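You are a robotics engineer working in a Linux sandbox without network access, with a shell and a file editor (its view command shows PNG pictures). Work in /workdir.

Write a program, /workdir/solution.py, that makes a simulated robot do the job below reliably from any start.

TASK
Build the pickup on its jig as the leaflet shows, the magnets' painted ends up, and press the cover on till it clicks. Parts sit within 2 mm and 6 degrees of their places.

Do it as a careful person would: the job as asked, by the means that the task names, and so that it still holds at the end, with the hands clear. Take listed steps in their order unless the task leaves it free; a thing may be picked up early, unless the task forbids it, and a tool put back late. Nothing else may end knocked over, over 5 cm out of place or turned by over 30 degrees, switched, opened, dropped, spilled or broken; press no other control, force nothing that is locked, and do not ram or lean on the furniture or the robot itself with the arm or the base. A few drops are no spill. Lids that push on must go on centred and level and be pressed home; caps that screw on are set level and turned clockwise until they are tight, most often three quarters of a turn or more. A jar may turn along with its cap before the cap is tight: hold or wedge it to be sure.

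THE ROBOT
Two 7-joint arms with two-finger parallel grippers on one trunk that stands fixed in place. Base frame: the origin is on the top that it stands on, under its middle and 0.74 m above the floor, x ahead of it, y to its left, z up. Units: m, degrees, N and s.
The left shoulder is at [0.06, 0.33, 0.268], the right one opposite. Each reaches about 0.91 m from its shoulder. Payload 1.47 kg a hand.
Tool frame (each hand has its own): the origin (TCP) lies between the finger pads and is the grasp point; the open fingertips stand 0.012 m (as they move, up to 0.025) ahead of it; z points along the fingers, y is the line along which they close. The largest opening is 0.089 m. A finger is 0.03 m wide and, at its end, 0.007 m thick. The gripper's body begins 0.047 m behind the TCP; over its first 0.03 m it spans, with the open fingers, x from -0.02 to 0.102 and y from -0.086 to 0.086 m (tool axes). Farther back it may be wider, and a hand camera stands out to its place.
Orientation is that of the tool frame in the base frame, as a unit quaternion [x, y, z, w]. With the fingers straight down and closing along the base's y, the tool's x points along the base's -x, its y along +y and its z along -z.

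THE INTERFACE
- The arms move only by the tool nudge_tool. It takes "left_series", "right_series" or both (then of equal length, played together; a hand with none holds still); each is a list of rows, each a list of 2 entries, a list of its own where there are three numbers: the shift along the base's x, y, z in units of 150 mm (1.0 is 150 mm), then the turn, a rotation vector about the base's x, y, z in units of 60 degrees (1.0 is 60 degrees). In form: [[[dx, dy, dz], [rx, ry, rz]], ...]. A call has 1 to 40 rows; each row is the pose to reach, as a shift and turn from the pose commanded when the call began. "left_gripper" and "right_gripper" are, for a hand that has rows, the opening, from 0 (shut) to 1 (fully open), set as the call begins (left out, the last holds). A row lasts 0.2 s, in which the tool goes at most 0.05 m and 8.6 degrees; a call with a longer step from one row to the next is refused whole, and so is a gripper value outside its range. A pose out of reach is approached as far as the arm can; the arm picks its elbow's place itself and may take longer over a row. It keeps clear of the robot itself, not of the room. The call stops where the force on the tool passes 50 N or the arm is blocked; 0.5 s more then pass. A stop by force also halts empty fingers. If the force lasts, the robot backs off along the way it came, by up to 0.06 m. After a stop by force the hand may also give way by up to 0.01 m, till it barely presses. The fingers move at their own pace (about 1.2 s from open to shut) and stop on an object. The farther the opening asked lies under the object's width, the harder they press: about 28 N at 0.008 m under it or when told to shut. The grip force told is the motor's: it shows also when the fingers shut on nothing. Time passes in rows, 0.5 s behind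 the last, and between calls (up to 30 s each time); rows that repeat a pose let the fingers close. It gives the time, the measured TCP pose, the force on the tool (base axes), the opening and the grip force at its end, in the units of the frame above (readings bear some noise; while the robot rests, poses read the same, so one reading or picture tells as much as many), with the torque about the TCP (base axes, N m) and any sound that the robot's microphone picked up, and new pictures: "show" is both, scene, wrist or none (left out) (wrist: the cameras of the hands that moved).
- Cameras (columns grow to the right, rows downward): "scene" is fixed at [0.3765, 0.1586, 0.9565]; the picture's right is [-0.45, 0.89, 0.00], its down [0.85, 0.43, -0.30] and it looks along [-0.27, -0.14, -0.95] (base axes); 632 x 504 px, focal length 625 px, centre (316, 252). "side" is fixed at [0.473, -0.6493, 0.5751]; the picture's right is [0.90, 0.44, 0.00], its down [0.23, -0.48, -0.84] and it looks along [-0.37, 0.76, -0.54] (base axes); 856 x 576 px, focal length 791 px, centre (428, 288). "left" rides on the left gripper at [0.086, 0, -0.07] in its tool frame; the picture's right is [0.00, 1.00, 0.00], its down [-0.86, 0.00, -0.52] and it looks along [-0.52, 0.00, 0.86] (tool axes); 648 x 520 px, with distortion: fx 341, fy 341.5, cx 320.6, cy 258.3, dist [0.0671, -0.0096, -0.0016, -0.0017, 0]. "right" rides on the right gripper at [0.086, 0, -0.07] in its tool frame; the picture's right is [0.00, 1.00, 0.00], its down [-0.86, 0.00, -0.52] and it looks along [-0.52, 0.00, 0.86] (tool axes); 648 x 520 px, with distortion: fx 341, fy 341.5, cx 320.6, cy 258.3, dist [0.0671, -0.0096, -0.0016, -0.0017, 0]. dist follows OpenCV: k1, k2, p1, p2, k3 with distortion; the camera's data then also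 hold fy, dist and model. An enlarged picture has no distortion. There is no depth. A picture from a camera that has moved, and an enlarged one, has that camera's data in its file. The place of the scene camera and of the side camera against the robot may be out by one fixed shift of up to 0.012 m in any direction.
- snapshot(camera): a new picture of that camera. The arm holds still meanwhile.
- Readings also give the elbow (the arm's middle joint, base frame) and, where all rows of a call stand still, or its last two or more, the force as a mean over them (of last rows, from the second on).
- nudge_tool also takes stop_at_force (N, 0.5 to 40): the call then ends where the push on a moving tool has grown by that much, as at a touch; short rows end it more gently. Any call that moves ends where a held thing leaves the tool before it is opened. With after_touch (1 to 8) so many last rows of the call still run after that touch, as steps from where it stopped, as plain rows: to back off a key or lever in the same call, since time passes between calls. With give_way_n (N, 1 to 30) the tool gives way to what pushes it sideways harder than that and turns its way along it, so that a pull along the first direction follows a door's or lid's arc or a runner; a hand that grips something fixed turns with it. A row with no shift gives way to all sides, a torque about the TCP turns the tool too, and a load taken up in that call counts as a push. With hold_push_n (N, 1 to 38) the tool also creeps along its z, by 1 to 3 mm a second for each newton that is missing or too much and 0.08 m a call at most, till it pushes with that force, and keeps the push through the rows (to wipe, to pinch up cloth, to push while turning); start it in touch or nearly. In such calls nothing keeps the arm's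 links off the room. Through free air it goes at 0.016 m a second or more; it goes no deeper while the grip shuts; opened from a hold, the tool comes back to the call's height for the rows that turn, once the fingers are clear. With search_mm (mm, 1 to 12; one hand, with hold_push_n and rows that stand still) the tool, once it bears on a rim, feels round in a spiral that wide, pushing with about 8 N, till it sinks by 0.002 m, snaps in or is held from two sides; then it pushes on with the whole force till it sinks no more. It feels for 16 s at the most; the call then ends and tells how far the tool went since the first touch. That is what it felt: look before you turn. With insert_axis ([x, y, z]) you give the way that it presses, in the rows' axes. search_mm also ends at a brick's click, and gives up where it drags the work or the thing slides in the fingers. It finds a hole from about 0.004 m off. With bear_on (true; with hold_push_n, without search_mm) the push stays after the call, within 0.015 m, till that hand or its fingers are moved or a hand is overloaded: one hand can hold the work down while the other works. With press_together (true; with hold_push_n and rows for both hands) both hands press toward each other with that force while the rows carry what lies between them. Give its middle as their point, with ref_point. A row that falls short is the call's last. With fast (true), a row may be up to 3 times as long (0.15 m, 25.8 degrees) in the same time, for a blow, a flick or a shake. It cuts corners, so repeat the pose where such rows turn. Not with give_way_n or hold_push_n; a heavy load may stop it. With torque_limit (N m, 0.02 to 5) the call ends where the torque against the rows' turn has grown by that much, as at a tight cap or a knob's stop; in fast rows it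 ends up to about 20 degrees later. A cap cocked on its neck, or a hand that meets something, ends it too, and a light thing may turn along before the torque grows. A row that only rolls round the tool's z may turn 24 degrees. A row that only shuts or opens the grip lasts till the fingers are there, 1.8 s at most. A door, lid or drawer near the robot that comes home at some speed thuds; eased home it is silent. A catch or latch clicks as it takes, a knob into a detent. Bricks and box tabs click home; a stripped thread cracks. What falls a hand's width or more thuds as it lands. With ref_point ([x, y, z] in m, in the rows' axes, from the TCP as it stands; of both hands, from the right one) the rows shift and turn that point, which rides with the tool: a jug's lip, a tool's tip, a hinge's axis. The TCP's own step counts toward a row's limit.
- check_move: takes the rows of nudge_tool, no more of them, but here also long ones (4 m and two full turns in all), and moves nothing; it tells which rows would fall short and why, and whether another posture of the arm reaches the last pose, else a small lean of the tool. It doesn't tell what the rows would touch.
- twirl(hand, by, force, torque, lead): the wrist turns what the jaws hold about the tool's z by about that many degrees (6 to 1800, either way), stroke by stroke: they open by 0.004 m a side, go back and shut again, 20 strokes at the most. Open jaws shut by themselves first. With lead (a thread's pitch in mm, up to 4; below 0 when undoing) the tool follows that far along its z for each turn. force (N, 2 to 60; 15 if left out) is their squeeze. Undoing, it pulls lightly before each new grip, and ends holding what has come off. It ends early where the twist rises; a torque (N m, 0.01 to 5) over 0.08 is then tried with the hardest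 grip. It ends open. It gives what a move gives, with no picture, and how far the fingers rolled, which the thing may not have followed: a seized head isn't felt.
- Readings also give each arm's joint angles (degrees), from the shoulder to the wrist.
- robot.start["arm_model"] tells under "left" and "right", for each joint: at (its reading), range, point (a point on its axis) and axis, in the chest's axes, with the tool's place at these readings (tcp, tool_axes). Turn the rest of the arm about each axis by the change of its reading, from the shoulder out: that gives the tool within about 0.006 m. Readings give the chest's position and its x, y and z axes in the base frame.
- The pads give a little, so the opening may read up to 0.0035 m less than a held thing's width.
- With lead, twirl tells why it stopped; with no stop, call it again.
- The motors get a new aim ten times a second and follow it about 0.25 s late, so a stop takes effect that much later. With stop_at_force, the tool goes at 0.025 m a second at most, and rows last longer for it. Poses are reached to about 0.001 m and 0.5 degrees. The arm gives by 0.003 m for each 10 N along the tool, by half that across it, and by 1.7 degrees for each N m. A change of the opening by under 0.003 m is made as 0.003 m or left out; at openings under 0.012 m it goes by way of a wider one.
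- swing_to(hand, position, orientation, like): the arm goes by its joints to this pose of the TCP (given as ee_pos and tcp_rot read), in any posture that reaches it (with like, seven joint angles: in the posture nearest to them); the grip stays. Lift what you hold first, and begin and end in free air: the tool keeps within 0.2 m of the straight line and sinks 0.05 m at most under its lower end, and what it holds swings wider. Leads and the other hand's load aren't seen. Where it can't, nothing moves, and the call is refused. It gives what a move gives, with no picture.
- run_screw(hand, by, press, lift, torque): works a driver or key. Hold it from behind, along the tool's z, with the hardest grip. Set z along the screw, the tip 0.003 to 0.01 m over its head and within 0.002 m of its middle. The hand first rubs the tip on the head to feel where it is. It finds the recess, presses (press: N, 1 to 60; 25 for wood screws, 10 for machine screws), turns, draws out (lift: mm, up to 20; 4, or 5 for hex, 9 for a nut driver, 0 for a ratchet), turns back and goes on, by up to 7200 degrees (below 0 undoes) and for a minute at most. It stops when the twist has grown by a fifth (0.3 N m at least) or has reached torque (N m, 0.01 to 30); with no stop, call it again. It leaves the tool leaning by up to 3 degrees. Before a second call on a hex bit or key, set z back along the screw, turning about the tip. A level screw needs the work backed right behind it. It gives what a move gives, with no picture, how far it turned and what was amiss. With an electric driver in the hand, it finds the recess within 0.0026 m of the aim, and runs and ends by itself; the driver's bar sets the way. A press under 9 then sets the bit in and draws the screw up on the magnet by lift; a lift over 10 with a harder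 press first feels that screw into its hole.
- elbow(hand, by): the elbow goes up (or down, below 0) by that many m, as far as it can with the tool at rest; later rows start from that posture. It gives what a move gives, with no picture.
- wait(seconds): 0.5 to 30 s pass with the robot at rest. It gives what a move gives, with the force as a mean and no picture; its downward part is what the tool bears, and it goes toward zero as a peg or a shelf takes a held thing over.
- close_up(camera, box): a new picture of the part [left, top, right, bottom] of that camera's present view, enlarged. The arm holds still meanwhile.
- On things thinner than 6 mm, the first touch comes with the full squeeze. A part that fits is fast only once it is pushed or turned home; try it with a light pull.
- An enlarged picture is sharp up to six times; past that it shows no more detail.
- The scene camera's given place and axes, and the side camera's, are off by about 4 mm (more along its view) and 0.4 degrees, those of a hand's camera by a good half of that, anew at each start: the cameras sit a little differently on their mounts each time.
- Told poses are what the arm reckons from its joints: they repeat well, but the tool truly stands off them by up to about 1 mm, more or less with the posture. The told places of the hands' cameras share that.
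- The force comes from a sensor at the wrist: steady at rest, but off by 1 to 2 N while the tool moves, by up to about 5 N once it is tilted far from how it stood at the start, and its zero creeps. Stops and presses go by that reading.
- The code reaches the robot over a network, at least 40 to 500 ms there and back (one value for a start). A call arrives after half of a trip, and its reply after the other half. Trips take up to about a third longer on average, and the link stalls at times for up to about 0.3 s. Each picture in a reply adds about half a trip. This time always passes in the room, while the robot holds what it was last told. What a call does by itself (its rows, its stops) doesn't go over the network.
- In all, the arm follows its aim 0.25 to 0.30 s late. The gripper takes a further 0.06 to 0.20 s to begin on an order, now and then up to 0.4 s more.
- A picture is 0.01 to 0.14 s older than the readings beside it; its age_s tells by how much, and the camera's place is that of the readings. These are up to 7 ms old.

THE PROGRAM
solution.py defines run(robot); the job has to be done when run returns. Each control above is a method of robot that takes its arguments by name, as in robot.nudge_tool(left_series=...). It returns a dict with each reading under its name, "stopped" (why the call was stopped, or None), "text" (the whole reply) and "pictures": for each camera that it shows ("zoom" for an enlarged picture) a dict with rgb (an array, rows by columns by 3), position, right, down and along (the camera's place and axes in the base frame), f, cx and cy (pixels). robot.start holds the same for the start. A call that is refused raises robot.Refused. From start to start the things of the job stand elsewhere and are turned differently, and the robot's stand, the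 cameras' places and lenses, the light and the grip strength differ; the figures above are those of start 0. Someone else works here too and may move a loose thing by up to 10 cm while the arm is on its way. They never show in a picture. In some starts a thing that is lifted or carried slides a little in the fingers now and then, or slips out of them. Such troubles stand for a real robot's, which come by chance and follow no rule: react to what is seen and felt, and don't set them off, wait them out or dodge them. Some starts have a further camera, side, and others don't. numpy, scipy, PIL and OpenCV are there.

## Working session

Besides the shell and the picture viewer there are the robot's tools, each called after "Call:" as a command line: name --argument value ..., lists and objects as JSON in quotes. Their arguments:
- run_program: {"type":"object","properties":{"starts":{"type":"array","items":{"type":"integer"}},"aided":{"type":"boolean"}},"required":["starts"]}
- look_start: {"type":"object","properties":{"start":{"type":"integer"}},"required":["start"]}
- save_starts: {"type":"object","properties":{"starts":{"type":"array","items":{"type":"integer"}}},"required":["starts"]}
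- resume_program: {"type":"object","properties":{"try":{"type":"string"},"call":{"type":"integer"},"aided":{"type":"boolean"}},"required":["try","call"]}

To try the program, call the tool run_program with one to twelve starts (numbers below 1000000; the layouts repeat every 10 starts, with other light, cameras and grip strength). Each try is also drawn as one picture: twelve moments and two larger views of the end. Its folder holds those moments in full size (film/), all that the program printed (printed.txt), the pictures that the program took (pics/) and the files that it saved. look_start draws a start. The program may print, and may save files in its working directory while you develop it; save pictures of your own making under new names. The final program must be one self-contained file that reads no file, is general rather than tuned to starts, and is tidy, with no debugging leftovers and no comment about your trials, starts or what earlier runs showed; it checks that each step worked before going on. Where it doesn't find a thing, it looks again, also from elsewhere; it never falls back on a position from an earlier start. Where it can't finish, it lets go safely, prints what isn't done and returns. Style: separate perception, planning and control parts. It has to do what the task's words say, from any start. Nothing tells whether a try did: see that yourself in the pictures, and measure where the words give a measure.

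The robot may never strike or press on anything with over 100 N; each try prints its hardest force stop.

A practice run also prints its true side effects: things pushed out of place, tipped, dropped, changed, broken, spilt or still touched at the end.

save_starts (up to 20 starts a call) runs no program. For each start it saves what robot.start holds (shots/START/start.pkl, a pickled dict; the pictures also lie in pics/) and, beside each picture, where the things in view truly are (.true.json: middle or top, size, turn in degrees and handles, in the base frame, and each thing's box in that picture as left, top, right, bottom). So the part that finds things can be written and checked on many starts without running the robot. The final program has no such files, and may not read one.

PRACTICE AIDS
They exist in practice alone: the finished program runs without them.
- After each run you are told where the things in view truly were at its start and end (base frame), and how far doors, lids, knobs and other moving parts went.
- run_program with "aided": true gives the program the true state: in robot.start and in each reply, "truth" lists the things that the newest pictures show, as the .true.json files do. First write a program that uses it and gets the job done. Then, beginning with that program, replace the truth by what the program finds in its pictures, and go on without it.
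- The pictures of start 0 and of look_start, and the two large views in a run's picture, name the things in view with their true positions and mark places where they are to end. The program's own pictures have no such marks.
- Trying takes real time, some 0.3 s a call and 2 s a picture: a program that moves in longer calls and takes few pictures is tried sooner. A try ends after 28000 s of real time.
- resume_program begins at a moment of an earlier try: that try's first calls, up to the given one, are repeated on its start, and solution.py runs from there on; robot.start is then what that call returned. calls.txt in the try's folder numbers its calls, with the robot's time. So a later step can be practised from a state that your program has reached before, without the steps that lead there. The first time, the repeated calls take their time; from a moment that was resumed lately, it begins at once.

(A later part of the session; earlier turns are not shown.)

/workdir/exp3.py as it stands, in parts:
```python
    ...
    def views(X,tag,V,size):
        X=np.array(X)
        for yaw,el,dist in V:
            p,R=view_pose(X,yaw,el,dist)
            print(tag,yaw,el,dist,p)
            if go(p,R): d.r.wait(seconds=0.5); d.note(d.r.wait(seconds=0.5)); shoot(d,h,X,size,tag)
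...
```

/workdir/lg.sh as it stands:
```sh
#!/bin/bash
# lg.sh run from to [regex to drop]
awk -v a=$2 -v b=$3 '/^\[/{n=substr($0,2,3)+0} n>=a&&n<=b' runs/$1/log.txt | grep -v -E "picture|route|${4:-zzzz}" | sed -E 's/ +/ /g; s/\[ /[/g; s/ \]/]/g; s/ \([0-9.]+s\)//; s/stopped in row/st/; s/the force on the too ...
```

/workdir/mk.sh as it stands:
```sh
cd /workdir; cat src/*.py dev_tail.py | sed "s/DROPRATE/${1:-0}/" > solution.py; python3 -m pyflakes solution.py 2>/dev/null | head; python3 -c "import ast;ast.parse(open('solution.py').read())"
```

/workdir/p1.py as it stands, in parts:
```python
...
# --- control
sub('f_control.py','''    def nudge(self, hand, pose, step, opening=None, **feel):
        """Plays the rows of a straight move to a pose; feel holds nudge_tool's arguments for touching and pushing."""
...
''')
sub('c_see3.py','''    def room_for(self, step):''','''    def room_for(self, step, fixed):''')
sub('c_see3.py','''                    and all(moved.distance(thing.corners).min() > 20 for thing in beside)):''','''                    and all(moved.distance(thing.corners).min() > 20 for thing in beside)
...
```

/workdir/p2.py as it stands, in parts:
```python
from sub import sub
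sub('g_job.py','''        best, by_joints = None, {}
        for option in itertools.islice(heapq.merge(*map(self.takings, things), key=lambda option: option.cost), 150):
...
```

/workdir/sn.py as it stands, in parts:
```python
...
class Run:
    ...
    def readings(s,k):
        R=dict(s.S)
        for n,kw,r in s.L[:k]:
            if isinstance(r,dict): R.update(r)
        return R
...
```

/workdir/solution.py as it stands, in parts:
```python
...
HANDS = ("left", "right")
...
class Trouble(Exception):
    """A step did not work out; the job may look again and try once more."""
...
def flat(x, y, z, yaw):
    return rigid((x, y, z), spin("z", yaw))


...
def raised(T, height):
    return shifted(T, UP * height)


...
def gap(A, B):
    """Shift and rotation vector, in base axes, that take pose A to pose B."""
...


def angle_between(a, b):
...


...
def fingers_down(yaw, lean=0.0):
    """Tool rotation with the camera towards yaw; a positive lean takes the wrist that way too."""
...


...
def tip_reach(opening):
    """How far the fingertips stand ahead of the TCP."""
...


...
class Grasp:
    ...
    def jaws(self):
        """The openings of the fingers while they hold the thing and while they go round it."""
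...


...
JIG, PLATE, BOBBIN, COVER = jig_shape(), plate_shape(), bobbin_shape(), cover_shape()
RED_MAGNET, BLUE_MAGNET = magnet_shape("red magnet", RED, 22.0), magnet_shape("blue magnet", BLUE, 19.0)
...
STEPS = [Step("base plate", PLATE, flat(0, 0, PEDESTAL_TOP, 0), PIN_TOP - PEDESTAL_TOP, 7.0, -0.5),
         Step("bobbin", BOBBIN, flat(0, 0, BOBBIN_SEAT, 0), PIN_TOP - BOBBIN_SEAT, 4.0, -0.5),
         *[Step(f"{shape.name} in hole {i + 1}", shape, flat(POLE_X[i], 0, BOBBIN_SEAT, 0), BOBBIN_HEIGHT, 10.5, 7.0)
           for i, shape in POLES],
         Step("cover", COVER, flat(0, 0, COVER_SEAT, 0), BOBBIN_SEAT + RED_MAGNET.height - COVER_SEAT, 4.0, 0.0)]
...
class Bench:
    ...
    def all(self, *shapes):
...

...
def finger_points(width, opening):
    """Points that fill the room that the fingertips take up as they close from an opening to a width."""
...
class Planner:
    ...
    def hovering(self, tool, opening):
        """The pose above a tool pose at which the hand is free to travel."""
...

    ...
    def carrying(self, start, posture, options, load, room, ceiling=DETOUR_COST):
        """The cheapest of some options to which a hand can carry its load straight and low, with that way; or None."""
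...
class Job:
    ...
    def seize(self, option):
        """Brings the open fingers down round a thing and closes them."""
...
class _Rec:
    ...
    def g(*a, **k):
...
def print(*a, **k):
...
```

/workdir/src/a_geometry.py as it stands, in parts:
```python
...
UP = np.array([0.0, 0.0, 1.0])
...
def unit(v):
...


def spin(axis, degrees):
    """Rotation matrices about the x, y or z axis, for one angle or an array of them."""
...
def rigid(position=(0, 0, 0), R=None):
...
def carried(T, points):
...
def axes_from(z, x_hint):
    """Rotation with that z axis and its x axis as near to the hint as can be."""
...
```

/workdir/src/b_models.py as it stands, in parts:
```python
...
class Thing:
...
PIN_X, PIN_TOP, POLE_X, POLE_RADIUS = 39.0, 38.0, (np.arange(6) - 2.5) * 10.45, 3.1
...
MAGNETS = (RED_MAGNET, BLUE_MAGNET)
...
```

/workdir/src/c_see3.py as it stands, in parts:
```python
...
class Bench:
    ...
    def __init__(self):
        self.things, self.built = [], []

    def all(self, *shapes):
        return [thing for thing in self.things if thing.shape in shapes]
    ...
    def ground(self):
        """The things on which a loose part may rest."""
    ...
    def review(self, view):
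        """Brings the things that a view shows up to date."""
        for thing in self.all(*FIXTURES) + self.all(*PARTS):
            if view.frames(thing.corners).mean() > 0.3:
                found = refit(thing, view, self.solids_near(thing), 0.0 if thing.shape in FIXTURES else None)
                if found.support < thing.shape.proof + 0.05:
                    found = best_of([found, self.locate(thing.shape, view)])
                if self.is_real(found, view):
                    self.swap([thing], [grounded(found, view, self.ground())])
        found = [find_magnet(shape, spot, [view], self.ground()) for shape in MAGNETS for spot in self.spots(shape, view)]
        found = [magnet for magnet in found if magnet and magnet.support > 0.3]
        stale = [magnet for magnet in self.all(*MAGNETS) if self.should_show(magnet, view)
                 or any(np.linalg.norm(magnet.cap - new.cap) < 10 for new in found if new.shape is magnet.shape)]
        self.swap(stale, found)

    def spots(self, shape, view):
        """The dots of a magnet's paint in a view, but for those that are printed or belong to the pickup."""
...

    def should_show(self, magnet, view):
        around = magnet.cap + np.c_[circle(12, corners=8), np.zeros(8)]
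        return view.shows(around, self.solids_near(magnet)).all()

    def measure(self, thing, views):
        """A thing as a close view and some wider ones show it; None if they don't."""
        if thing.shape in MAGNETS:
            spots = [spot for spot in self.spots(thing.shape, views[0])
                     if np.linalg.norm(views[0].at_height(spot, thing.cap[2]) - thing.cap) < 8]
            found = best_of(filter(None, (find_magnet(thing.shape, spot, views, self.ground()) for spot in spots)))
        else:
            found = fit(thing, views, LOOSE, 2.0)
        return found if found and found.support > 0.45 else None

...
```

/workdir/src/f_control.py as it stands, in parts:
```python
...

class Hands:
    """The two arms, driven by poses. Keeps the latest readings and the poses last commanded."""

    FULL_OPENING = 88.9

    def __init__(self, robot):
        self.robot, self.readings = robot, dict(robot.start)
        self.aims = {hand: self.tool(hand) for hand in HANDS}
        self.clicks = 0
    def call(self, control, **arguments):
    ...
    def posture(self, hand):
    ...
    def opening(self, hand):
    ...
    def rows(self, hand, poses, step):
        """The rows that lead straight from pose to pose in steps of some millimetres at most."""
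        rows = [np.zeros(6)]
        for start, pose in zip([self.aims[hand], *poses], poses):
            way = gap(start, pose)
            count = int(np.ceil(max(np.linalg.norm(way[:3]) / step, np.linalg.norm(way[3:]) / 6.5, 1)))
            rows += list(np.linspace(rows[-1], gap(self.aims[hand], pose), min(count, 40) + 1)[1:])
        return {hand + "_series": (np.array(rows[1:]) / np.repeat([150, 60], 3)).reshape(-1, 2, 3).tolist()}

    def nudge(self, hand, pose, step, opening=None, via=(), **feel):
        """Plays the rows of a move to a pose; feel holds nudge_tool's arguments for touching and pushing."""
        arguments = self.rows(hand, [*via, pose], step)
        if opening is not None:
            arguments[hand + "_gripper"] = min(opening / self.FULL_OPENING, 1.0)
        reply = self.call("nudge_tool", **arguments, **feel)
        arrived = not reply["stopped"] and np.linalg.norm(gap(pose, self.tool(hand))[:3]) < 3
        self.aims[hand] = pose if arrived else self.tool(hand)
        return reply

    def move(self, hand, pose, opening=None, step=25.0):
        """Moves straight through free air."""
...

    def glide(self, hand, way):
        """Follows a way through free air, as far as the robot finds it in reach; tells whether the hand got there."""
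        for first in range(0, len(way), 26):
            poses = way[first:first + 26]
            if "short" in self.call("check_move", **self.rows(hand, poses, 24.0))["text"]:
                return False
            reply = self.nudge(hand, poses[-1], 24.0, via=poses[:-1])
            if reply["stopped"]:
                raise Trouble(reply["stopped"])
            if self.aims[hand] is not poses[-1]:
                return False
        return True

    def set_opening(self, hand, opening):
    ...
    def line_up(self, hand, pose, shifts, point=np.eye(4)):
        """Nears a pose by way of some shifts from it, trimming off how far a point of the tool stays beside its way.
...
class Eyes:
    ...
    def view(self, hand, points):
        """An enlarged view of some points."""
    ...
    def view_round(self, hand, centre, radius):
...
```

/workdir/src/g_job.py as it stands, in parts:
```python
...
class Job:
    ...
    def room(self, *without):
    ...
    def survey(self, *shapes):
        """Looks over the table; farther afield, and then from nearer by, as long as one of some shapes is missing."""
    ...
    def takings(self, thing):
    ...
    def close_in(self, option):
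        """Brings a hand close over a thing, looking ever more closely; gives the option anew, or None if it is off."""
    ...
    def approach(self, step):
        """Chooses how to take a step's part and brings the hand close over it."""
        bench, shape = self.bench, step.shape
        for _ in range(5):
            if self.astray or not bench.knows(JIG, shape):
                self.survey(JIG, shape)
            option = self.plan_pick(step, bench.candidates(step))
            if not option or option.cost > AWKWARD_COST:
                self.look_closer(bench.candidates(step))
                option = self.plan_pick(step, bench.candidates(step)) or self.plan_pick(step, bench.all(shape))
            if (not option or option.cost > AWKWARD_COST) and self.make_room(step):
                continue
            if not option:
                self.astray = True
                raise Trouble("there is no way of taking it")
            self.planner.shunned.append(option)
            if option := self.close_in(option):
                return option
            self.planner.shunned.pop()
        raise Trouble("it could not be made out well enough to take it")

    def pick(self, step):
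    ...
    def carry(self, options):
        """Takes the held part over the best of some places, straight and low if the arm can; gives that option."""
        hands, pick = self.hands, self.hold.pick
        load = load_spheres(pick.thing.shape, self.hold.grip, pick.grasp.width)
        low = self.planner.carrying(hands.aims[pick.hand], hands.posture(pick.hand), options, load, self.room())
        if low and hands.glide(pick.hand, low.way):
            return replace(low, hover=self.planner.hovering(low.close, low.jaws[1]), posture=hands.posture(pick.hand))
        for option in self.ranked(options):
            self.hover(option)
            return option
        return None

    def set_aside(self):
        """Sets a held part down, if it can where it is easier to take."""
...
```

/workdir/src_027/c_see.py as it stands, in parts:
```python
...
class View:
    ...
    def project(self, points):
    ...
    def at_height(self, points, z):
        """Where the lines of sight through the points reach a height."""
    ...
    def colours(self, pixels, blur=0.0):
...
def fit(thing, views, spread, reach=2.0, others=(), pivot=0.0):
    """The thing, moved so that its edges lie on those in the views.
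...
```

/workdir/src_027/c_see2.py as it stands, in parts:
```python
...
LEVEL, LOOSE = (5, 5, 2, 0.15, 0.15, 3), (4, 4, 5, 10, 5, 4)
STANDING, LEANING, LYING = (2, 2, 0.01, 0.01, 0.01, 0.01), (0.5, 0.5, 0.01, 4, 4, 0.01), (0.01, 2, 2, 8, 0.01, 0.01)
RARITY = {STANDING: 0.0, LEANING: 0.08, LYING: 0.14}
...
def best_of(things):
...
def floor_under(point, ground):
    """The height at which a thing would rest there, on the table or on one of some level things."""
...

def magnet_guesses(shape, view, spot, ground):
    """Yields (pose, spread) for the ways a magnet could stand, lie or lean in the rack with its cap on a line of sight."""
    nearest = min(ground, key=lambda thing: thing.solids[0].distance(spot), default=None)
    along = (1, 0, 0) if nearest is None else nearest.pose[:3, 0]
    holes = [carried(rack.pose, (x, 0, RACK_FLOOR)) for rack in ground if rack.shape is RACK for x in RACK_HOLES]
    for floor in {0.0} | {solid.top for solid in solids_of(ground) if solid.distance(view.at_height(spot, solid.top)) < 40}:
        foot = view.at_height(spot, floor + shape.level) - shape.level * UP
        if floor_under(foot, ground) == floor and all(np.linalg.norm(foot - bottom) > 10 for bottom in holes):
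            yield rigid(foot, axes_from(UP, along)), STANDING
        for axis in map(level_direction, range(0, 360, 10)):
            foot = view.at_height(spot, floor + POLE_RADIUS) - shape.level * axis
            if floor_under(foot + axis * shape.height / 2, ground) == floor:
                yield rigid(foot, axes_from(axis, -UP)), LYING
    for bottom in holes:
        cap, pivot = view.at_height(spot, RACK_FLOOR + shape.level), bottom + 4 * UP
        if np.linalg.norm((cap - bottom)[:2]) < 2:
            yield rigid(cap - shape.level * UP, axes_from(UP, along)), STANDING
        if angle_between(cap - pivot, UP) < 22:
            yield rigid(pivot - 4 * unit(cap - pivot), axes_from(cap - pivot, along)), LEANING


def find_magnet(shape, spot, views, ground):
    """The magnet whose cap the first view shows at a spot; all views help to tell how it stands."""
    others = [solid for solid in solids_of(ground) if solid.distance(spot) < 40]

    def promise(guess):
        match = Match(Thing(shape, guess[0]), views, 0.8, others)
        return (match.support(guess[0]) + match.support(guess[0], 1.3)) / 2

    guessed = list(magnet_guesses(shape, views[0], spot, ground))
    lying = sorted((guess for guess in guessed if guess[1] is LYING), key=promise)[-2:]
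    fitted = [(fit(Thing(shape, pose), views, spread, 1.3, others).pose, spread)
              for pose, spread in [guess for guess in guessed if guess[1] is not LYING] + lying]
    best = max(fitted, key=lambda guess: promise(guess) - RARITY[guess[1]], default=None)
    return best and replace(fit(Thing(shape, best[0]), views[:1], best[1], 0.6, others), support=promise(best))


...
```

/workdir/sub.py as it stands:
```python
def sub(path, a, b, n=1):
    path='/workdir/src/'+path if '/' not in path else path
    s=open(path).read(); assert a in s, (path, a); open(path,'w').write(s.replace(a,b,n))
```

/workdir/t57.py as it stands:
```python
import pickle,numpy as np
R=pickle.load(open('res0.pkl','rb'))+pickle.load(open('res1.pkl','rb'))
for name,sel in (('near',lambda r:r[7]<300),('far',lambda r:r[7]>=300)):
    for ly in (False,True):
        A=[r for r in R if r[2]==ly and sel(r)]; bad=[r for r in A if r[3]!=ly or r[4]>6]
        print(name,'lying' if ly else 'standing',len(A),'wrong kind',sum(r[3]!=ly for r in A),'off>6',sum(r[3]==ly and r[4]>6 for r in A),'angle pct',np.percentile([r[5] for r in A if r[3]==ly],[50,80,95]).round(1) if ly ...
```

```bash
cd /workdir; cat > p3.py <<'E'
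from sub import sub
sub('c_see2.py','(0.01, 2, 2, 8, 0.01, 0.01)','(0.01, 2, 2, 1, 0.01, 0.01)')
sub('c_see2.py','''def magnet_guesses(shape, view, spot, ground):''','''def gleam(magnet, view):
    """How plainly, from 0 to 1, a view shows the streak of light that runs along a magnet's bare steel."""
    points = carried(magnet.pose, np.outer(np.arange(1.5, magnet.shape.height - 5), UP))
    across = unit(np.cross(magnet.pose[:3, 2], view.eye - magnet.middle))
    profile = view.colours(view.project(points[:, None] + np.outer(np.linspace(-3.6, 3.6, 25), across))).mean(2)
    ridge = profile[:, 7:-7] - np.maximum(profile[:, :-14], profile[:, 14:])
    return float(np.tanh(ridge / 0.3).mean(0).max())


def sightings_of(point, rays):
    """How many of some lines of sight, each an eye and a spot, pass through a point."""
    misses = [np.linalg.norm(np.cross(point - eye, unit(spot - eye))) / (1.5 + 0.004 * np.linalg.norm(spot - eye)) for eye, spot in rays]
    return np.exp(-np.square(misses)).sum()


def magnet_guesses(shape, view, spot, ground):''')
sub('c_see2.py','''        for axis in map(level_direction, range(0, 360, 10)):
            foot = view.at_height(spot, floor + POLE_RADIUS) - shape.level * axis
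            if floor_under(foot + axis * shape.height / 2, ground) == floor:
                yield rigid(foot, axes_from(axis, -UP)), LYING
''','''        cap = view.at_height(spot, floor + POLE_RADIUS)
        lying = max((Thing(shape, rigid(cap - shape.level * axis, axes_from(axis, -UP))) for axis in spin("z", range(0, 360, 2))[..., 0]),
                    key=lambda magnet: gleam(magnet, view))
        if floor_under(lying.middle, ground) == floor:
            yield lying.pose, LYING
''')
sub('c_see2.py','''def find_magnet(shape, spot, views, ground):
    """The magnet whose cap the first view shows at a spot; all views help to tell how it stands."""
''','''def find_magnet(shape, spot, views, ground, rays=()):
    """The magnet whose cap the first view shows at a spot; all views and earlier lines of sight tell how it stands."""
''')
sub('c_see2.py','''    guessed = list(magnet_guesses(shape, views[0], spot, ground))
    lying = sorted((guess for guess in guessed if guess[1] is LYING), key=promise)[-2:]
    fitted = [(fit(Thing(shape, pose), views, spread, 1.3, others).pose, spread)
              for pose, spread in [guess for guess in guessed if guess[1] is not LYING] + lying]
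    best = max(fitted, key=lambda guess: promise(guess) - RARITY[guess[1]], default=None)
''','''    def likelihood(guess):
        magnet = Thing(shape, guess[0])
        length = np.linalg.norm(np.cross(magnet.pose[:3, 2], unit(views[0].eye - magnet.middle)))
        streak = length * (gleam(magnet, views[0]) - 0.2)
        return promise(guess) - RARITY[guess[1]] + 0.5 * streak + 0.2 * sightings_of(magnet.cap, rays)

    fitted = [(fit(Thing(shape, pose), views, spread, 1.3, others).pose, spread)
              for pose, spread in magnet_guesses(shape, views[0], spot, ground)]
    best = max(fitted, key=likelihood, default=None)
''')
E
python3 p3.py; time (python3 t56.py 0 & python3 t56.py 1; wait); python3 t57.py;  (python3 t56.py 0 1 & python3 t56.py 1 1; wait); python3 t57.py
```

```text
near standing 249 wrong kind 2 off>6 0 angle pct  [('0249', 124), ('0228', 86)]
near lying 54 wrong kind 0 off>6 0 angle pct [3.3 6.  9.7] []
far standing 248 wrong kind 0 off>6 0 angle pct  
far lying 25 wrong kind 0 off>6 0 angle pct [ 5.8 11.2 15.4] 
near standing 249 wrong kind 0 off>6 0 angle pct  []
near lying 54 wrong kind 0 off>6 0 angle pct [3.3 6.  9.7] []
far standing 248 wrong kind 0 off>6 0 angle pct  
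far lying 25 wrong kind 0 off>6 0 angle pct [ 5.8 11.2 15.4] 
real	1m3.344s
user	1m50.816s
sys	0m2.808s
```

```bash
cd /workdir; cat > p4.py <<'E'
from sub import sub
sub('c_see3.py','''        self.things, self.built = [], []
''','''        self.things, self.built = [], []
        self.rays = {shape: [] for shape in MAGNETS}  # the latest lines of sight to dots of each paint
''')
sub('c_see3.py','''        found = [find_magnet(shape, spot, [view], self.ground()) for shape in MAGNETS for spot in self.spots(shape, view)]
        found = [magnet for magnet in found if magnet and magnet.support > 0.3]
''','''        found = [magnet for shape in MAGNETS for magnet in self.magnets(shape, self.spots(shape, view), [view]) if magnet.support > 0.3]
''')
sub('c_see3.py','''    def should_show(self, magnet, view):''','''    def magnets(self, shape, spots, views):
        found = [find_magnet(shape, spot, views, self.ground(), self.rays[shape]) for spot in spots]
        self.rays[shape] = (self.rays[shape] + [(views[0].eye, spot) for spot in spots])[-14:]
        return list(filter(None, found))

    def should_show(self, magnet, view):''')
sub('c_see3.py','best_of(filter(None, (find_magnet(thing.shape, spot, views, self.ground()) for spot in spots)))','best_of(self.magnets(thing.shape, spots, views))')
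E
python3 p4.py; sh mk.sh; for r in 026 027 028; do echo $r $(cat runs/${r}_*/log.txt | grep -c "search=False") $(cat runs/${r}_*/log.txt | grep -c "search=True"); done; ./lg.sh 028_start21 44 66 "^ <|review" | cut -c1-200;  ./lg.sh 028_start21 110 123 "^ <|review" | cut -c1-200
```

```text
026 36 7
027 86 12
028 54 10
[44 109] nudge r [162.7 -157.4 67.1] w 30.0 F [0.2 -0.2 0.3] [-24 52 94 149 -48 92 -154] 
[45 109] sight_assembly [166.8 -172.3 1.7] <jig [166.9 -172.1 0.] y-90 t0.0 s0.72/0.27 err[-0.1 -2.1 -1.] tt0>
[45 109] find_held <base p [166.9 -172.2 43.3] y-90 t2.6 s0.99/0.84 err[-0.2 0.8 2.] tt4> moved [0.3 -0.1 0.1 2.2 -0. 1.1]
[46 110] nudge r [164.1 -157.4 68.5] w 30.0 F [0.3 -0.1 0.3] [-25 53 93 148 -48 92 -156] 
[47 110] sight_assembly [167.1 -172.4 1.6] <jig [167.1 -172.3 0.] y-90 t0.0 s0.71/0.27 err[0.1 -2.3 -1.] tt0>
[47 110] find_held <base p [167.1 -172.2 44.6] y-90 t1.0 s0.98/0.84 err[0.1 0.8 1.3] tt1> moved [0. -0. -0. 0.7 -0. 0.5]
[48 112] nudge r [164.1 -157.4 69.9] w 30.0 F [0.2 0. 0.3] [-25 54 94 148 -47 93 -157] 
[49 112] nudge r [164.3 -157.8 67.7] w 30.0 F [0.4 -0.4 0.6] [-25 54 93 148 -48 92 -157] 
[50 114] nudge r [165.1 -157. 63.] w 30.0 F [0.6 -0.1 1.3] [-24 54 92 148 -48 92 -157] stop_at_force=4 st 5 (right hand): touch
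[50 114] insert search=False lift 10.0
[51 115] nudge r [165.1 -158.1 68.9] w 30.0 F [0.2 -0.6 0.4] [-25 54 93 148 -48 92 -157] 
[52 116] nudge r [164.6 -157.4 66.6] w 30.0 F [0.5 -0.2 0.4] [-25 54 93 148 -48 92 -157] 
[53 116] sight_assembly [167. -172.7 1.5] <jig [167. -172.6 0.] y-90 t0.0 s0.71/0.27 err[-0. -2.6 -1.] tt0>
[53 116] find_held <base p [167.3 -172.2 42.6] y-90 t0.2 s0.98/0.84 err[0.3 0.8 1.4] tt1> moved [0. -0. 0. -0. -0. 0.]
[54 117] nudge r [164. -158. 69.3] w 30.0 F [0.1 -0.2 0.3] [-25 54 94 148 -48 93 -157] 
[55 118] nudge r [165. -157.4 67.] w 30.0 F [0.2 -0.3 0.5] [-25 54 93 148 -48 92 -157] 
[56 119] nudge r [164.4 -157.1 63.1] w 30.0 F [0.6 -0.2 1.3] [-24 54 92 148 -48 92 -157] stop_at_force=4 st 4 (right hand): touch
[57 124] nudge r [162.6 -160. 57.1] w 30.0 F [0.3 -0.6 1.] [-22 53 90 148 -48 92 -156] search_mm=3 the right tool went since the first touch: [-0.0019, -0.0024, -0.006] | st 1 (right hand): 
[58 124] sight_assembly [167. -169. 1.8] <jig [167. -168.8 0.] y-90 t0.0 s0.89/0.34 err[0. 1.2 -1.] tt0>
[58 124] find_held <base p [165.1 -175.4 34.9] y-90 t7.4 s1.00/0.82 err[0.1 0.7 1.7] tt8> moved [0.8 0.2 -1.1 -0.3 6. 0.6]
[58 124] insert search=True lift 10.6
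[59 126] nudge r [162.2 -160.2 62.7] w 30.0 F [0.4 -0.3 0.3] [-23 53 91 148 -48 92 -157] 
[60 127] nudge r [163.8 -156.8 66.4] w 30.0 F [0.1 -0.7 0.] [-32 56 98 152 -51 90 -158] 
[61 127] sight_assembly [167. -169.1 1.7] <jig [167. -168.8 0.] y-90 t0.0 s0.82/0.29 err[0. 1.2 -1.] tt0>
[61 127] find_held <base p [166.5 -169.2 42.3] y-90 t0.0 s0.99/0.82 err[0.5 0.8 1.1] tt0> moved [-0. -0. 0. -0.2 -0. -0.1]
[62 128] nudge r [164.2 -156.2 70.1] w 30.0 F [0.3 -0.1 0.2] [-32 56 98 152 -50 90 -158] 
[63 129] nudge r [164.7 -157.4 67.7] w 30.0 F [0.1 -0.1 0.6] [-32 56 98 152 -51 90 -158] 
[64 131] nudge r [164.2 -157. 57.4] w 30.0 F [0.5 -1.1 0.6] [-31 56 95 152 -52 88 -157] stop_at_force=4 st 8 (right hand): touch
[64 131] insert search=True lift 4.2
[65 132] nudge r [164.2 -157.1 58.3] w 40.0 F [0.5 -0.1 0.6] [-31 56 96 152 -52 89 -158] 
[66 133] nudge r [164.6 -156.8 82.4] w 40.0 F [0.2 -0.1 0.5] [-34 56 101 152 -48 92 -158] 
[110 195] sight_assembly [167.2 -169.4 1.4] <jig [165.3 -170. 0.] y-90 t0.0 s0.76/0.99 err[-1.7 0. -1.] tt0>
[111 197] nudge l [166.4 -164.1 92.6] w 6.0 F [0. 0.3 0.2] [52 21 17 117 28 50 64] 
[112 197] sight_assembly [167.6 -169.3 1.1] <jig [166.2 -169.8 0.] y-90 t0.0 s0.79/0.73 err[-0.8 0.2 -1.] tt0>
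[112 197] find_held <red ma [165. -164.6 51.2] y-165 t0.8 s0.81/0.60 err[0.1 0.5 1.2] tt1> moved [-0.5 0.1 -0.6 80.7 0.1 160.9]
[113 198] nudge l [166.9 -163.8 91.3] w 6.0 F [0. 0.2 0.2] [52 21 17 117 27 49 65] 
[114 199] nudge l [167.4 -164.8 88.8] w 6.0 F [0. 0.1 0.1] [52 21 17 117 27 49 65] 
[115 200] nudge l [167.5 -164.8 84.6] w 6.0 F [0.1 0.4 0.1] [52 22 17 117 27 49 64] stop_at_force=4 st 5 (left hand): touch
[115 200] insert search=False lift 14.2
[116 201] nudge l [167.1 -164.3 90.4] w 6.0 F [-0.3 0.4 0.] [52 21 17 117 27 49 65] 
[117 202] nudge l [165.9 -165. 91.8] w 6.0 F [-0.1 0.3 0.1] [52 21 17 117 27 49 65] 
[118 202] sight_assembly [167.9 -169.9 1.1] <jig [166.4 -170.4 0.] y-90 t0.0 s0.81/0.73 err[-0.6 -0.4 -1.] tt0>
[118 202] find_held <red ma [166.2 -164.9 51.] y-165 t0.1 s0.85/0.62 err[1.2 1.1 1.] tt1> moved [0.1 -0. 0.2 -0.1 0.1 0.]
[119 203] nudge l [166.1 -165. 90.7] w 6.0 F [0. 0.3 0.2] [52 21 17 117 27 49 65] 
[120 204] nudge l [166.2 -165.5 89.2] w 6.0 F [-0.1 0.2 0.1] [52 21 17 117 27 49 65] 
[121 206] nudge l [166.7 -165.9 85.6] w 6.0 F [0.1 0.5 0.5] [52 22 17 117 27 49 65] stop_at_force=4 st 5 (left hand): touch
[122 209] nudge l [167.7 -164.7 72.8] w 6.0 F [0.4 1. 1.5] [52 23 17 117 27 47 64] search_mm=3 the left tool went since the first touch: [0.0009, 0.001, -0.0125] | st 1 (left hand): it sank 
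[122 209] insert search=True lift 3.0
[123 210] nudge l [167.7 -164.7 73.1] w 12.8 F [-0.2 0.4 1.2] [52 23 17 117 27 47 64] 
```

```bash
cd /workdir; ./lg.sh 028_start27 285 312 "^ <|review|look_closer" | cut -c1-170 | tail -22; ./lg.sh 028_start24 284 312 "^ <|review|look_closer" | cut -c1-200 | tail -32
```

```text
[297 672] nudge l [164.9 -80.3 81.8] w 6.1 F [0. -0.1 -0.3] [95 53 9 90 -51 114 157] 
[299 673] nudge l [152.1 -64.8 85.8] w 6.1 F [-0.1 0.4 -0.2] [96 59 7 82 -45 123 158] 
[299 673] glide True 28 drift [-1 -1 1 1 -1 -1 0]
[299 673] carry <opt left c105 [150.8 -62.3 67.2] lean90 yaw17 g0 [96 59 7 82 -45 123 158]>
[300 673] sight_assembly [166.9 -21.2 1.2] <jig [167.5 -20.5 0.] y-91 t0.0 s0.86/0.32 err[0.5 -0.5 -1.] tt0>
[301 675] nudge l [153.3 -64.6 85.5] w 6.1 F [-0.1 0. -0.1] [96 58 7 83 -45 123 158] 
[302 676] nudge l [151. -62.8 86.5] w 6.1 F [-0.1 -0.1 0.1] [96 59 7 82 -45 124 159] 
[303 676] sight_assembly [167.6 -20.8 0.4] <jig [167.8 -20.6 0.] y-90 t0.0 s0.84/0.25 err[0.8 -0.6 -1.] tt0>
[303 676] find_held <blue m [167.2 -47.4 58.7] y-136 t0.7 s0.97/0.47 err[1.1 -0.4 -0.8] tt1> moved [-0.1 0.1 0.1 -180. 0.1 0.9]
[304 678] nudge l [151.3 -62. 83.9] w 6.1 F [-0.1 0. -0.2] [96 60 7 82 -45 124 159] left hand out of reach, approached as far as the arm can: row 1 (row 1: the arm would 
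[305 679] nudge l [151.3 -62. 84.1] w 6.1 F [-0.2 0. 0.] [96 60 7 82 -45 124 159] left hand out of reach, approached as far as the arm can: row 1 (row 1: the arm would me
[305 679] !!!! blue magnet in hole 6: the left hand fell short of its pose
[306 681] nudge l [151.7 -61.9 125.8] w 6.1 F [-0.4 0.1 -0.4] [96 54 7 85 -45 126 157] 
[306 681] explore 15
[307 686] swing l [102.7 20.6 265.5] w 6.1 F [-0.5 0.4 -0.2] [93 41 14 97 -38 150 121] dq 1 
[308 686] REFUSED swing_to it found no way there; nothing moved
[308 686] explore 3
[309 689] swing l [228.9 94.8 214.1] w 6.1 F [-0.2 -0.2 -0.3] [58 24 22 111 -30 123 18] dq 1 
[310 689] REFUSED swing_to it found no way there; nothing moved
[310 689] explore 10
[311 692] swing l [319.4 98.8 274.9] w 6.1 F [0.2 -0.1 -0.2] [12 33 62 93 -36 134 -4] dq 1 
[312 694] swing l [216.3 21.3 223.4] w 6.1 F [0.5 0.1 0.4] [35 45 29 80 5 136 -94] dq 2 
[290 682] REFUSED swing_to it found no way there; nothing moved
[290 682] explore 3
[291 685] swing l [445.9 19.5 378.3] w 5.9 F [0.1 0.5 -1.3] [99 50 -84 67 7 108 116] dq 1 
[292 685] REFUSED swing_to it found no way there; nothing moved
[292 685] explore 7
[293 688] swing l [421.6 148.3 711.1] w 5.9 F [-0.1 0.9 -0.5] [125 35 -102 77 -58 94 138] dq 2 
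[294 690] swing l [241.1 43.7 291.8] w 5.9 F [-0.5 0. 0.] [100 82 -94 72 9 154 125] dq 1 
[295 690] REFUSED swing_to it found no way there; nothing moved
[295 690] explore 9
[296 691] swing l [286.6 55.5 330.9] w 5.9 F [-1.1 0.1 -0.5] [105 86 -100 74 1 138 136] dq 0 
[297 693] swing l [273.9 57.4 112.8] w 5.9 F [-0.6 0.1 -0.2] [100 89 -72 73 18 137 120] dq 2 
[298 693] REFUSED swing_to it found no way there; nothing moved
[298 693] explore 3
[299 694] swing l [318.8 -13.2 245.2] w 5.9 F [-0.5 0.5 -0.9] [87 79 -94 48 34 149 109] dq 3 
[300 694] REFUSED swing_to it found no way there; nothing moved
[300 694] explore 5
[301 696] swing l [260.4 -74.2 193.3] w 5.9 F [-0.6 -0.1 -0.3] [84 78 -89 56 73 157 122] dq 6 
[302 696] REFUSED swing_to it found no way there; nothing moved
[302 696] !!!! red magnet in hole 4: no clear way for the left arm
[304 702] nudge l [175.7 5.6 97.3] w 5.9 F [-0.9 -0.2 0.] [100 84 -60 65 28 149 142] 
[304 702] glide True 14 drift [-4 -20 28 5 -8 -12 26]
[304 702] carry <opt left c142 [176. 5.1 69.7] lean90 yaw92 g0 [100 84 -60 65 28 149 142]>
[305 702] sight_assembly [165.1 29.3 0.] <jig [165.1 29.3 0.] y-90 t0.1 s0.95/0.77 err[-1.9 -0.7 -1.] tt0>
[306 703] nudge l [175.9 5.3 88.1] w 5.9 F [-1. 0.2 0.3] [99 85 -60 64 30 149 143] 
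[307 703] sight_assembly [165.1 29.3 0.] <jig [165.1 29.3 0.] y-90 t0.1 s0.95/0.77 err[-1.9 -0.7 -1.] tt0>
[307 703] find_held <red ma [164.6 24.3 57.9] y-60 t0.6 s0.78/0.42 err[0.8 -0.7 -0.1] tt1> moved [-0.1 -0.3 0.2 -180. -0.7 1.]
[308 704] nudge l [175.8 5.5 80.4] w 5.9 F [-0.7 0. 0.1] [99 86 -60 64 31 148 144] 
[309 705] nudge l [175.8 5.6 77.9] w 5.9 F [-0.6 -0.3 -0.1] [99 86 -60 64 31 148 144] 
[310 707] nudge l [175.5 5.3 74.6] w 5.9 F [-0.8 0.1 1.1] [99 86 -60 64 31 148 144] stop_at_force=4 st 5 (left hand): touch
[310 707] insert search=False lift 15.1
[311 708] nudge l [175.6 5.5 81.] w 5.9 F [-0.8 0. -0.2] [99 85 -60 64 31 148 144] 
[312 709] nudge l [175.5 5.4 88.6] w 5.9 F [-0.8 0. -0.1] [99 84 -60 65 30 148 144] 
```

```bash
cd /workdir; cat > p5.py <<'E'
from sub import sub
sub('f_control.py','''    def glide(self, hand, way):
        """Follows a way through free air, as far as the robot finds it in reach; tells whether the hand got there."""
        for first in range(0, len(way), 26):
            poses = way[first:first + 26]
            if "short" in self.call("check_move", **self.rows(hand, poses, 24.0))["text"]:
                return False
            reply = self.nudge(hand, poses[-1], 24.0, via=poses[:-1])
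            if reply["stopped"]:
                raise Trouble(reply["stopped"])
            if self.aims[hand] is not poses[-1]:
                return False
        return True
''','''    def can_follow(self, hand, way):
        """Whether the robot finds all of a way in reach."""
        rows = [gap(self.aims[hand], pose) for pose in way[::-(len(way) // 40 + 1)][::-1]]
        return "short" not in self.call("check_move", **series(hand, rows))["text"]

    def glide(self, hand, way):
        """Follows a way of closely spaced poses through free air."""
        for first in range(0, len(way), 26):
            *via, pose = way[first:first + 26]
            reply = self.nudge(hand, pose, 24.0, via=via)
            if self.aims[hand] is not pose:
                raise Trouble(reply["stopped"] or f"the {hand} hand fell short on its way")
''')
sub('f_control.py','''        return {hand + "_series": (np.array(rows[1:]) / np.repeat([150, 60], 3)).reshape(-1, 2, 3).tolist()}
''','''        return rows[1:]
''')
sub('f_control.py','arguments = self.rows(hand, [*via, pose], step)','arguments = series(hand, self.rows(hand, [*via, pose], step))')
sub('f_control.py','''class Hands:''','''def series(hand, rows):
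    """Rows of shifts and rotation vectors as the robot takes them."""
    return {hand + "_series": (np.array(rows) / np.repeat([150, 60], 3)).reshape(-1, 2, 3).tolist()}


class Hands:''')
sub('g_job.py','''        low = self.planner.carrying(hands.aims[pick.hand], hands.posture(pick.hand), options, load, self.room())
        if low and hands.glide(pick.hand, low.way):
            return replace(low, hover=self.planner.hovering(low.close, low.jaws[1]), posture=hands.posture(pick.hand))
''','''        for _ in range(5):
            low = self.planner.carrying(hands.aims[pick.hand], hands.posture(pick.hand), options, load, self.room())
            if not low:
                break
            if hands.can_follow(pick.hand, low.way + [raised(low.tool, -4)]):
                hands.glide(pick.hand, low.way)
                return replace(low, hover=self.planner.hovering(low.close, low.jaws[1]), posture=hands.posture(pick.hand))
            options = [option for option in options if option.tool is not low.tool]
''')
E
python3 p5.py; sh mk.sh; cat > exp14.py <<'E'

def _run(robot):
    J = Job(robot); H = J.hands
    for hand in HANDS:
        tool = H.tool(hand); H.move(hand, raised(tool, max(380 - tool[2, 3], 0)))
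    J.survey(JIG, PLATE, RED_MAGNET)
    # plate onto the bare table
    J.pick(STEPS[0]); J.set_aside()
    for force in (4, 10):
        try:
            o = J.approach(STEPS[0]); h = o.hand
            aim = H.line_up(h, o.tool, [0.85 * o.way_out]); H.nudge(h, raised(aim, -8), 2.0, stop_at_force=force)
            z = H.tool(h)[2, 3]; F = H.readings[h + '_force']
            H.set_opening(h, 0); w = H.opening(h)
            J.eyes.view_round(h, o.thing.middle, 50)
            H.nudge(h, raised(H.aims[h], 15), 5.0); J.eyes.view_round(h, o.thing.middle, 50)
            print('plate', force, 'z', z, 'planned', o.tool[2, 3], F, 'w', w, H.opening(h), [x for x in H.readings.get('truth', []) if 'copper' in x['name']])
            H.nudge(h, raised(H.aims[h], -14), 5.0); H.set_opening(h, 42); H.move(h, raised(H.aims[h], 30))
        except Trouble as t: print('trouble', t)
    # lying magnet with a leaning hand
    for lean in (20, 35, 45):
        try:
            lying = [m for m in J.bench.all(*MAGNETS) if m.lies][0]; shape = lying.shape
            R = fingers_down(0, -90 + lean); a = np.radians(lean)
            # the finger's corner comes to the table 4 mm under the magnet's top
            shape.lying_grasps = [Grasp(rigid(np.array([2.6, 0, shape.height - 5]) - R @ [s * 15, 0, tip_reach(6.3)], R), 6.3, 0, 5) for s in (-1, 1)]
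            shape.lying_grasps = [max(shape.lying_grasps, key=lambda g: carried(lying.pose @ g.tool, finger_points(6.3, 13))[:, 2].min())]
            o = J.close_in(next(J.takings(lying))); h = o.hand
            aim = H.line_up(h, o.tool, [0.85 * o.way_out]); H.nudge(h, raised(aim, -6), 2.0, stop_at_force=4)
            z = H.tool(h)[2, 3]; H.set_opening(h, 0); w = H.opening(h); J.eyes.view_round(h, o.thing.middle, 30)
            H.nudge(h, raised(H.aims[h], 10), 5.0); J.eyes.view_round(h, o.thing.middle, 30)
            print('magnet', lean, angle_between(o.tool[:3, 2], -UP), angle_between(o.tool[:3, 2], -o.thing.pose[:3, 2]), 'z', z, 'planned', o.tool[2, 3], 'w', w, H.opening(h), [x for x in H.readings.get('truth', []) if 'pole' in x['name'] and np.linalg.norm(np.array(x['centre']) * 1e3 - o.thing.middle) < 30])
            H.nudge(h, raised(H.aims[h], -9.5), 5.0); H.set_opening(h, 14); H.move(h, raised(H.aims[h], 30))
        except Exception as t: print('trouble', _tb.format_exc()[-300:])
E
cat exp14.py >> solution.py
```

```text
(no output)
```

Call:
run_program --starts '[6]' --aided true

```text
start 6: the program ran to its end; ended at 167 s after 76 calls; force stops 0; side effects: none; picture: runs/029_start6/film.png
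truly, at the start (base frame, m): copper base plate middle [0.115, 0.2, 0.018], turned -100.0 degrees; wound bobbin middle [0.178, 0.189, 0.017], turned -100.0 degrees; blue-tipped pole magnet middle [0.236, -0.279, 0.01], turned -100.0 degrees; blue-tipped pole magnet middle [0.136, -0.214, 0.01], turned 140.0 degrees; red-tipped pole magnet middle [0.227, -0.163, 0.011], turned 157.0 degrees; red-tipped pole magnet middle [0.141, -0.169, 0.003], turned -90.0 degrees; blue-tipped pole magnet middle [0.219, -0.194, 0.01], turned 11.0 degrees; blue-tipped pole magnet middle [0.177, -0.216, 0.02], turned 90.0 degrees; pickup cover middle [0.28, 0.139, 0.014], turned 164.0 degrees; pickup leaflet middle [0.504, 0.052, 0.133], turned -77.0 degrees; pickup jig middle [0.167, 0.03, 0.019], turned -90.0 degrees; pickup parts board middle [0.177, 0.189, 0.009], turned -100.0 degrees; magnet rack middle [0.177, -0.18, 0.009], turned -90.0 degrees; yellow patch lead middle [0.403, -0.516, 0.003]; blue patch lead middle [0.321, -0.516, 0.003]
truly, at the end (base frame, m): copper base plate middle [0.138, 0.196, 0.015], turned -100.0 degrees; wound bobbin middle [0.179, 0.19, 0.017], turned -103.0 degrees; blue-tipped pole magnet middle [0.236, -0.279, 0.01], turned -100.0 degrees; blue-tipped pole magnet middle [0.136, -0.214, 0.01], turned 140.0 degrees; red-tipped pole magnet middle [0.227, -0.163, 0.011], turned 157.0 degrees; red-tipped pole magnet middle [0.141, -0.169, 0.003], turned -90.0 degrees; blue-tipped pole magnet middle [0.219, -0.194, 0.01], turned 11.0 degrees; blue-tipped pole magnet middle [0.177, -0.216, 0.02], turned 90.0 degrees; pickup cover middle [0.28, 0.14, 0.013], turned 164.0 degrees; pickup parts board middle [0.173, 0.193, 0.009], turned -100.0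 degrees; pickup jig middle [0.167, 0.03, 0.019], turned -90.0 degrees; magnet rack middle [0.177, -0.18, 0.009], turned -90.0 degrees; pickup leaflet middle [0.504, 0.052, 0.133], turned -77.0 degrees
[63] plate 4 z 35.9 planned 42.45062555459995 [0.0, -0.2, 0.0] w 42.2 26.200000000000003 [{'name': 'copper base plate', 'centre': [0.114, 0.202, 0.018], 'size': [0.088, 0.03, 0.002], 'yaw': -101.0, 'tilt': 0, 'foot_top_z': [0.017, 0.019]}]
[76] trouble there is no way of taking it
[76] trouble Traceback (most recent call last):
  File "solution.py", line 2239, in _run
    o = J.close_in(next(J.takings(lying))); h = o.hand
                   ~~~~^^^^^^^^^^^^^^^^^^
StopIteration

[76] trouble Traceback (most recent call last):
  File "solution.py", line 2239, in _run
    o = J.close_in(next(J.takings(lying))); h = o.hand
                   ~~~~^^^^^^^^^^^^^^^^^^
StopIteration

[76] trouble Traceback (most recent call last):
  File "solution.py", line 2239, in _run
    o = J.close_in(next(J.takings(lying))); h = o.hand
                   ~~~~^^^^^^^^^^^^^^^^^^
StopIteration

[76] real 209 cpu 40 sim 166.2
```

```bash
cd /workdir; sh mk.sh; python3 - <<'E'
s=open('exp14.py').read()
s=s.replace("    J.pick(STEPS[0]); J.set_aside()\n","    J.planner.resting_places = lambda thing, room: [(flat(300, 20, 0, y), 0) for y in (-90, -60, -120)]\n    J.pick(STEPS[0]); J.set_aside()\n")
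s=s.replace("    for lean in (20, 35, 45):\n","""    lying = [m for m in J.bench.all(*MAGNETS) if m.lies][0]
    J.planner.resting_places = lambda thing, room: [(rigid((290, -90, 3.1), spin('z', y) @ thing.pose[:3, :3]), 0) for y in range(-60, 61, 30)]
    o = J.close_in(next(J.takings(lying))); J.seize(o); H.move(o.hand, o.close); J.set_aside()
    for lean in (20, -20, 35, 45):
""").replace("R = fingers_down(0, -90 + lean)","R = fingers_down(0, -90 + lean)")
s=s.replace("rigid(np.array([2.6, 0, shape.height - 5])","rigid(np.array([2.6, 0, shape.height - 5])").replace("(20, -20, 35, 45)","(15, 30, 45)")
open('exp14.py','w').write(s)
E
cat exp14.py >> solution.py; cat > t58.py <<'E'
exec(open('lay.py').read())
m=Thing(RED_MAGNET,rigid((300,0,3.1),axes_from((0,1,0),-UP)))
for lean in (0,15,30,45):
    R = fingers_down(0, -90 + lean)
    for s in (-1,1):
        T=m.pose@rigid(np.array([2.6, 0, 17]) - R @ [s * 15, 0, tip_reach(6.3)], R); print(lean,s,T[:3,2].round(2),T[:3,0].round(2),T[:3,3].round(1),carried(T,finger_points(6.3,13))[:,2].min().round(2))
E
python3 t58.py
```

```text
0 -1 [ 0. -0. -1.] [ 0.  1. -0.] [300.   32.   25.2] 0.5
0 1 [ 0. -0. -1.] [ 0.  1. -0.] [300.    2.   25.2] 0.5
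15 -1 [ 0.   -0.26 -0.97] [ 0.    0.97 -0.26] [300.   37.9  20.5] -7.26
15 1 [ 0.   -0.26 -0.97] [ 0.    0.97 -0.26] [300.    8.9  28.2] 0.5
30 -1 [ 0.   -0.5  -0.87] [ 0.    0.87 -0.5 ] [300.   42.3  14.4] -14.5
30 1 [ 0.   -0.5  -0.87] [ 0.    0.87 -0.5 ] [300.   16.4  29.4] 0.5
45 -1 [ 0.   -0.71 -0.71] [ 0.    0.71 -0.71] [300.   45.1   7.4] -20.71
45 1 [ 0.   -0.71 -0.71] [ 0.    0.71 -0.71] [300.   23.9  28.6] 0.5
```

```bash
cd /workdir; sh mk.sh; python3 - <<'E'
s=open('exp14.py').read()
s=s[:s.index("    # lying magnet")]
open('exp14.py','w').write(s)
E
cat exp14.py >> solution.py
```

```text
(no output)
```

Call:
run_program --starts '[6]' --aided true

```text
start 6: the program ran to its end; ended at 189 s after 89 calls; force stops 0; side effects: none; picture: runs/030_start6/film.png
truly, at the start (base frame, m): copper base plate middle [0.115, 0.2, 0.018], turned -100.0 degrees; wound bobbin middle [0.178, 0.189, 0.017], turned -100.0 degrees; blue-tipped pole magnet middle [0.236, -0.279, 0.01], turned -100.0 degrees; blue-tipped pole magnet middle [0.136, -0.214, 0.01], turned 140.0 degrees; red-tipped pole magnet middle [0.227, -0.163, 0.011], turned 157.0 degrees; red-tipped pole magnet middle [0.141, -0.169, 0.003], turned -90.0 degrees; blue-tipped pole magnet middle [0.219, -0.194, 0.01], turned 11.0 degrees; blue-tipped pole magnet middle [0.177, -0.216, 0.02], turned 90.0 degrees; pickup cover middle [0.28, 0.139, 0.014], turned 164.0 degrees; pickup leaflet middle [0.504, 0.052, 0.133], turned -77.0 degrees; pickup jig middle [0.167, 0.03, 0.019], turned -90.0 degrees; pickup parts board middle [0.177, 0.189, 0.009], turned -100.0 degrees; magnet rack middle [0.177, -0.18, 0.009], turned -90.0 degrees; yellow patch lead middle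 [0.403, -0.516, 0.003]; blue patch lead middle [0.321, -0.516, 0.003]
truly, at the end (base frame, m): copper base plate middle [0.115, 0.202, 0.018], turned -101.0 degrees; wound bobbin middle [0.182, 0.19, 0.017], turned -101.0 degrees; blue-tipped pole magnet middle [0.236, -0.279, 0.01], turned -100.0 degrees; blue-tipped pole magnet middle [0.136, -0.214, 0.01], turned 140.0 degrees; red-tipped pole magnet middle [0.227, -0.163, 0.011], turned 157.0 degrees; red-tipped pole magnet middle [0.141, -0.169, 0.003], turned -90.0 degrees; blue-tipped pole magnet middle [0.219, -0.194, 0.01], turned 11.0 degrees; blue-tipped pole magnet middle [0.177, -0.216, 0.02], turned 90.0 degrees; pickup cover middle [0.281, 0.14, 0.014], turned 163.0 degrees; pickup parts board middle [0.18, 0.19, 0.009], turned -101.0 degrees; pickup jig middle [0.167, 0.03, 0.019], turned -90.0 degrees; magnet rack middle [0.177, -0.18, 0.009], turned -90.0 degrees; pickup leaflet middle [0.504, 0.052, 0.133], turned -77.0 degrees
[63] plate 4 z 37.5 planned 42.34110829134485 [0.1, 0.3, -0.3] w 30.0 30.0 [{'name': 'copper base plate', 'centre': [0.115, 0.201, 0.032], 'size': [0.088, 0.03, 0.002], 'yaw': -100.0, 'tilt': 0, 'foot_top_z': [0.031, 0.032]}]
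[85] plate 10 z 38.199999999999996 planned 41.50757819946226 [-1.0, -2.2, 9.9] w 30.0 30.0 [{'name': 'copper base plate', 'centre': [0.115, 0.201, 0.027], 'size': [0.088, 0.03, 0.002], 'yaw': -101.0, 'tilt': 1, 'foot_top_z': [0.026, 0.029]}]
[89] real 250 cpu 41 sim 188.6
```

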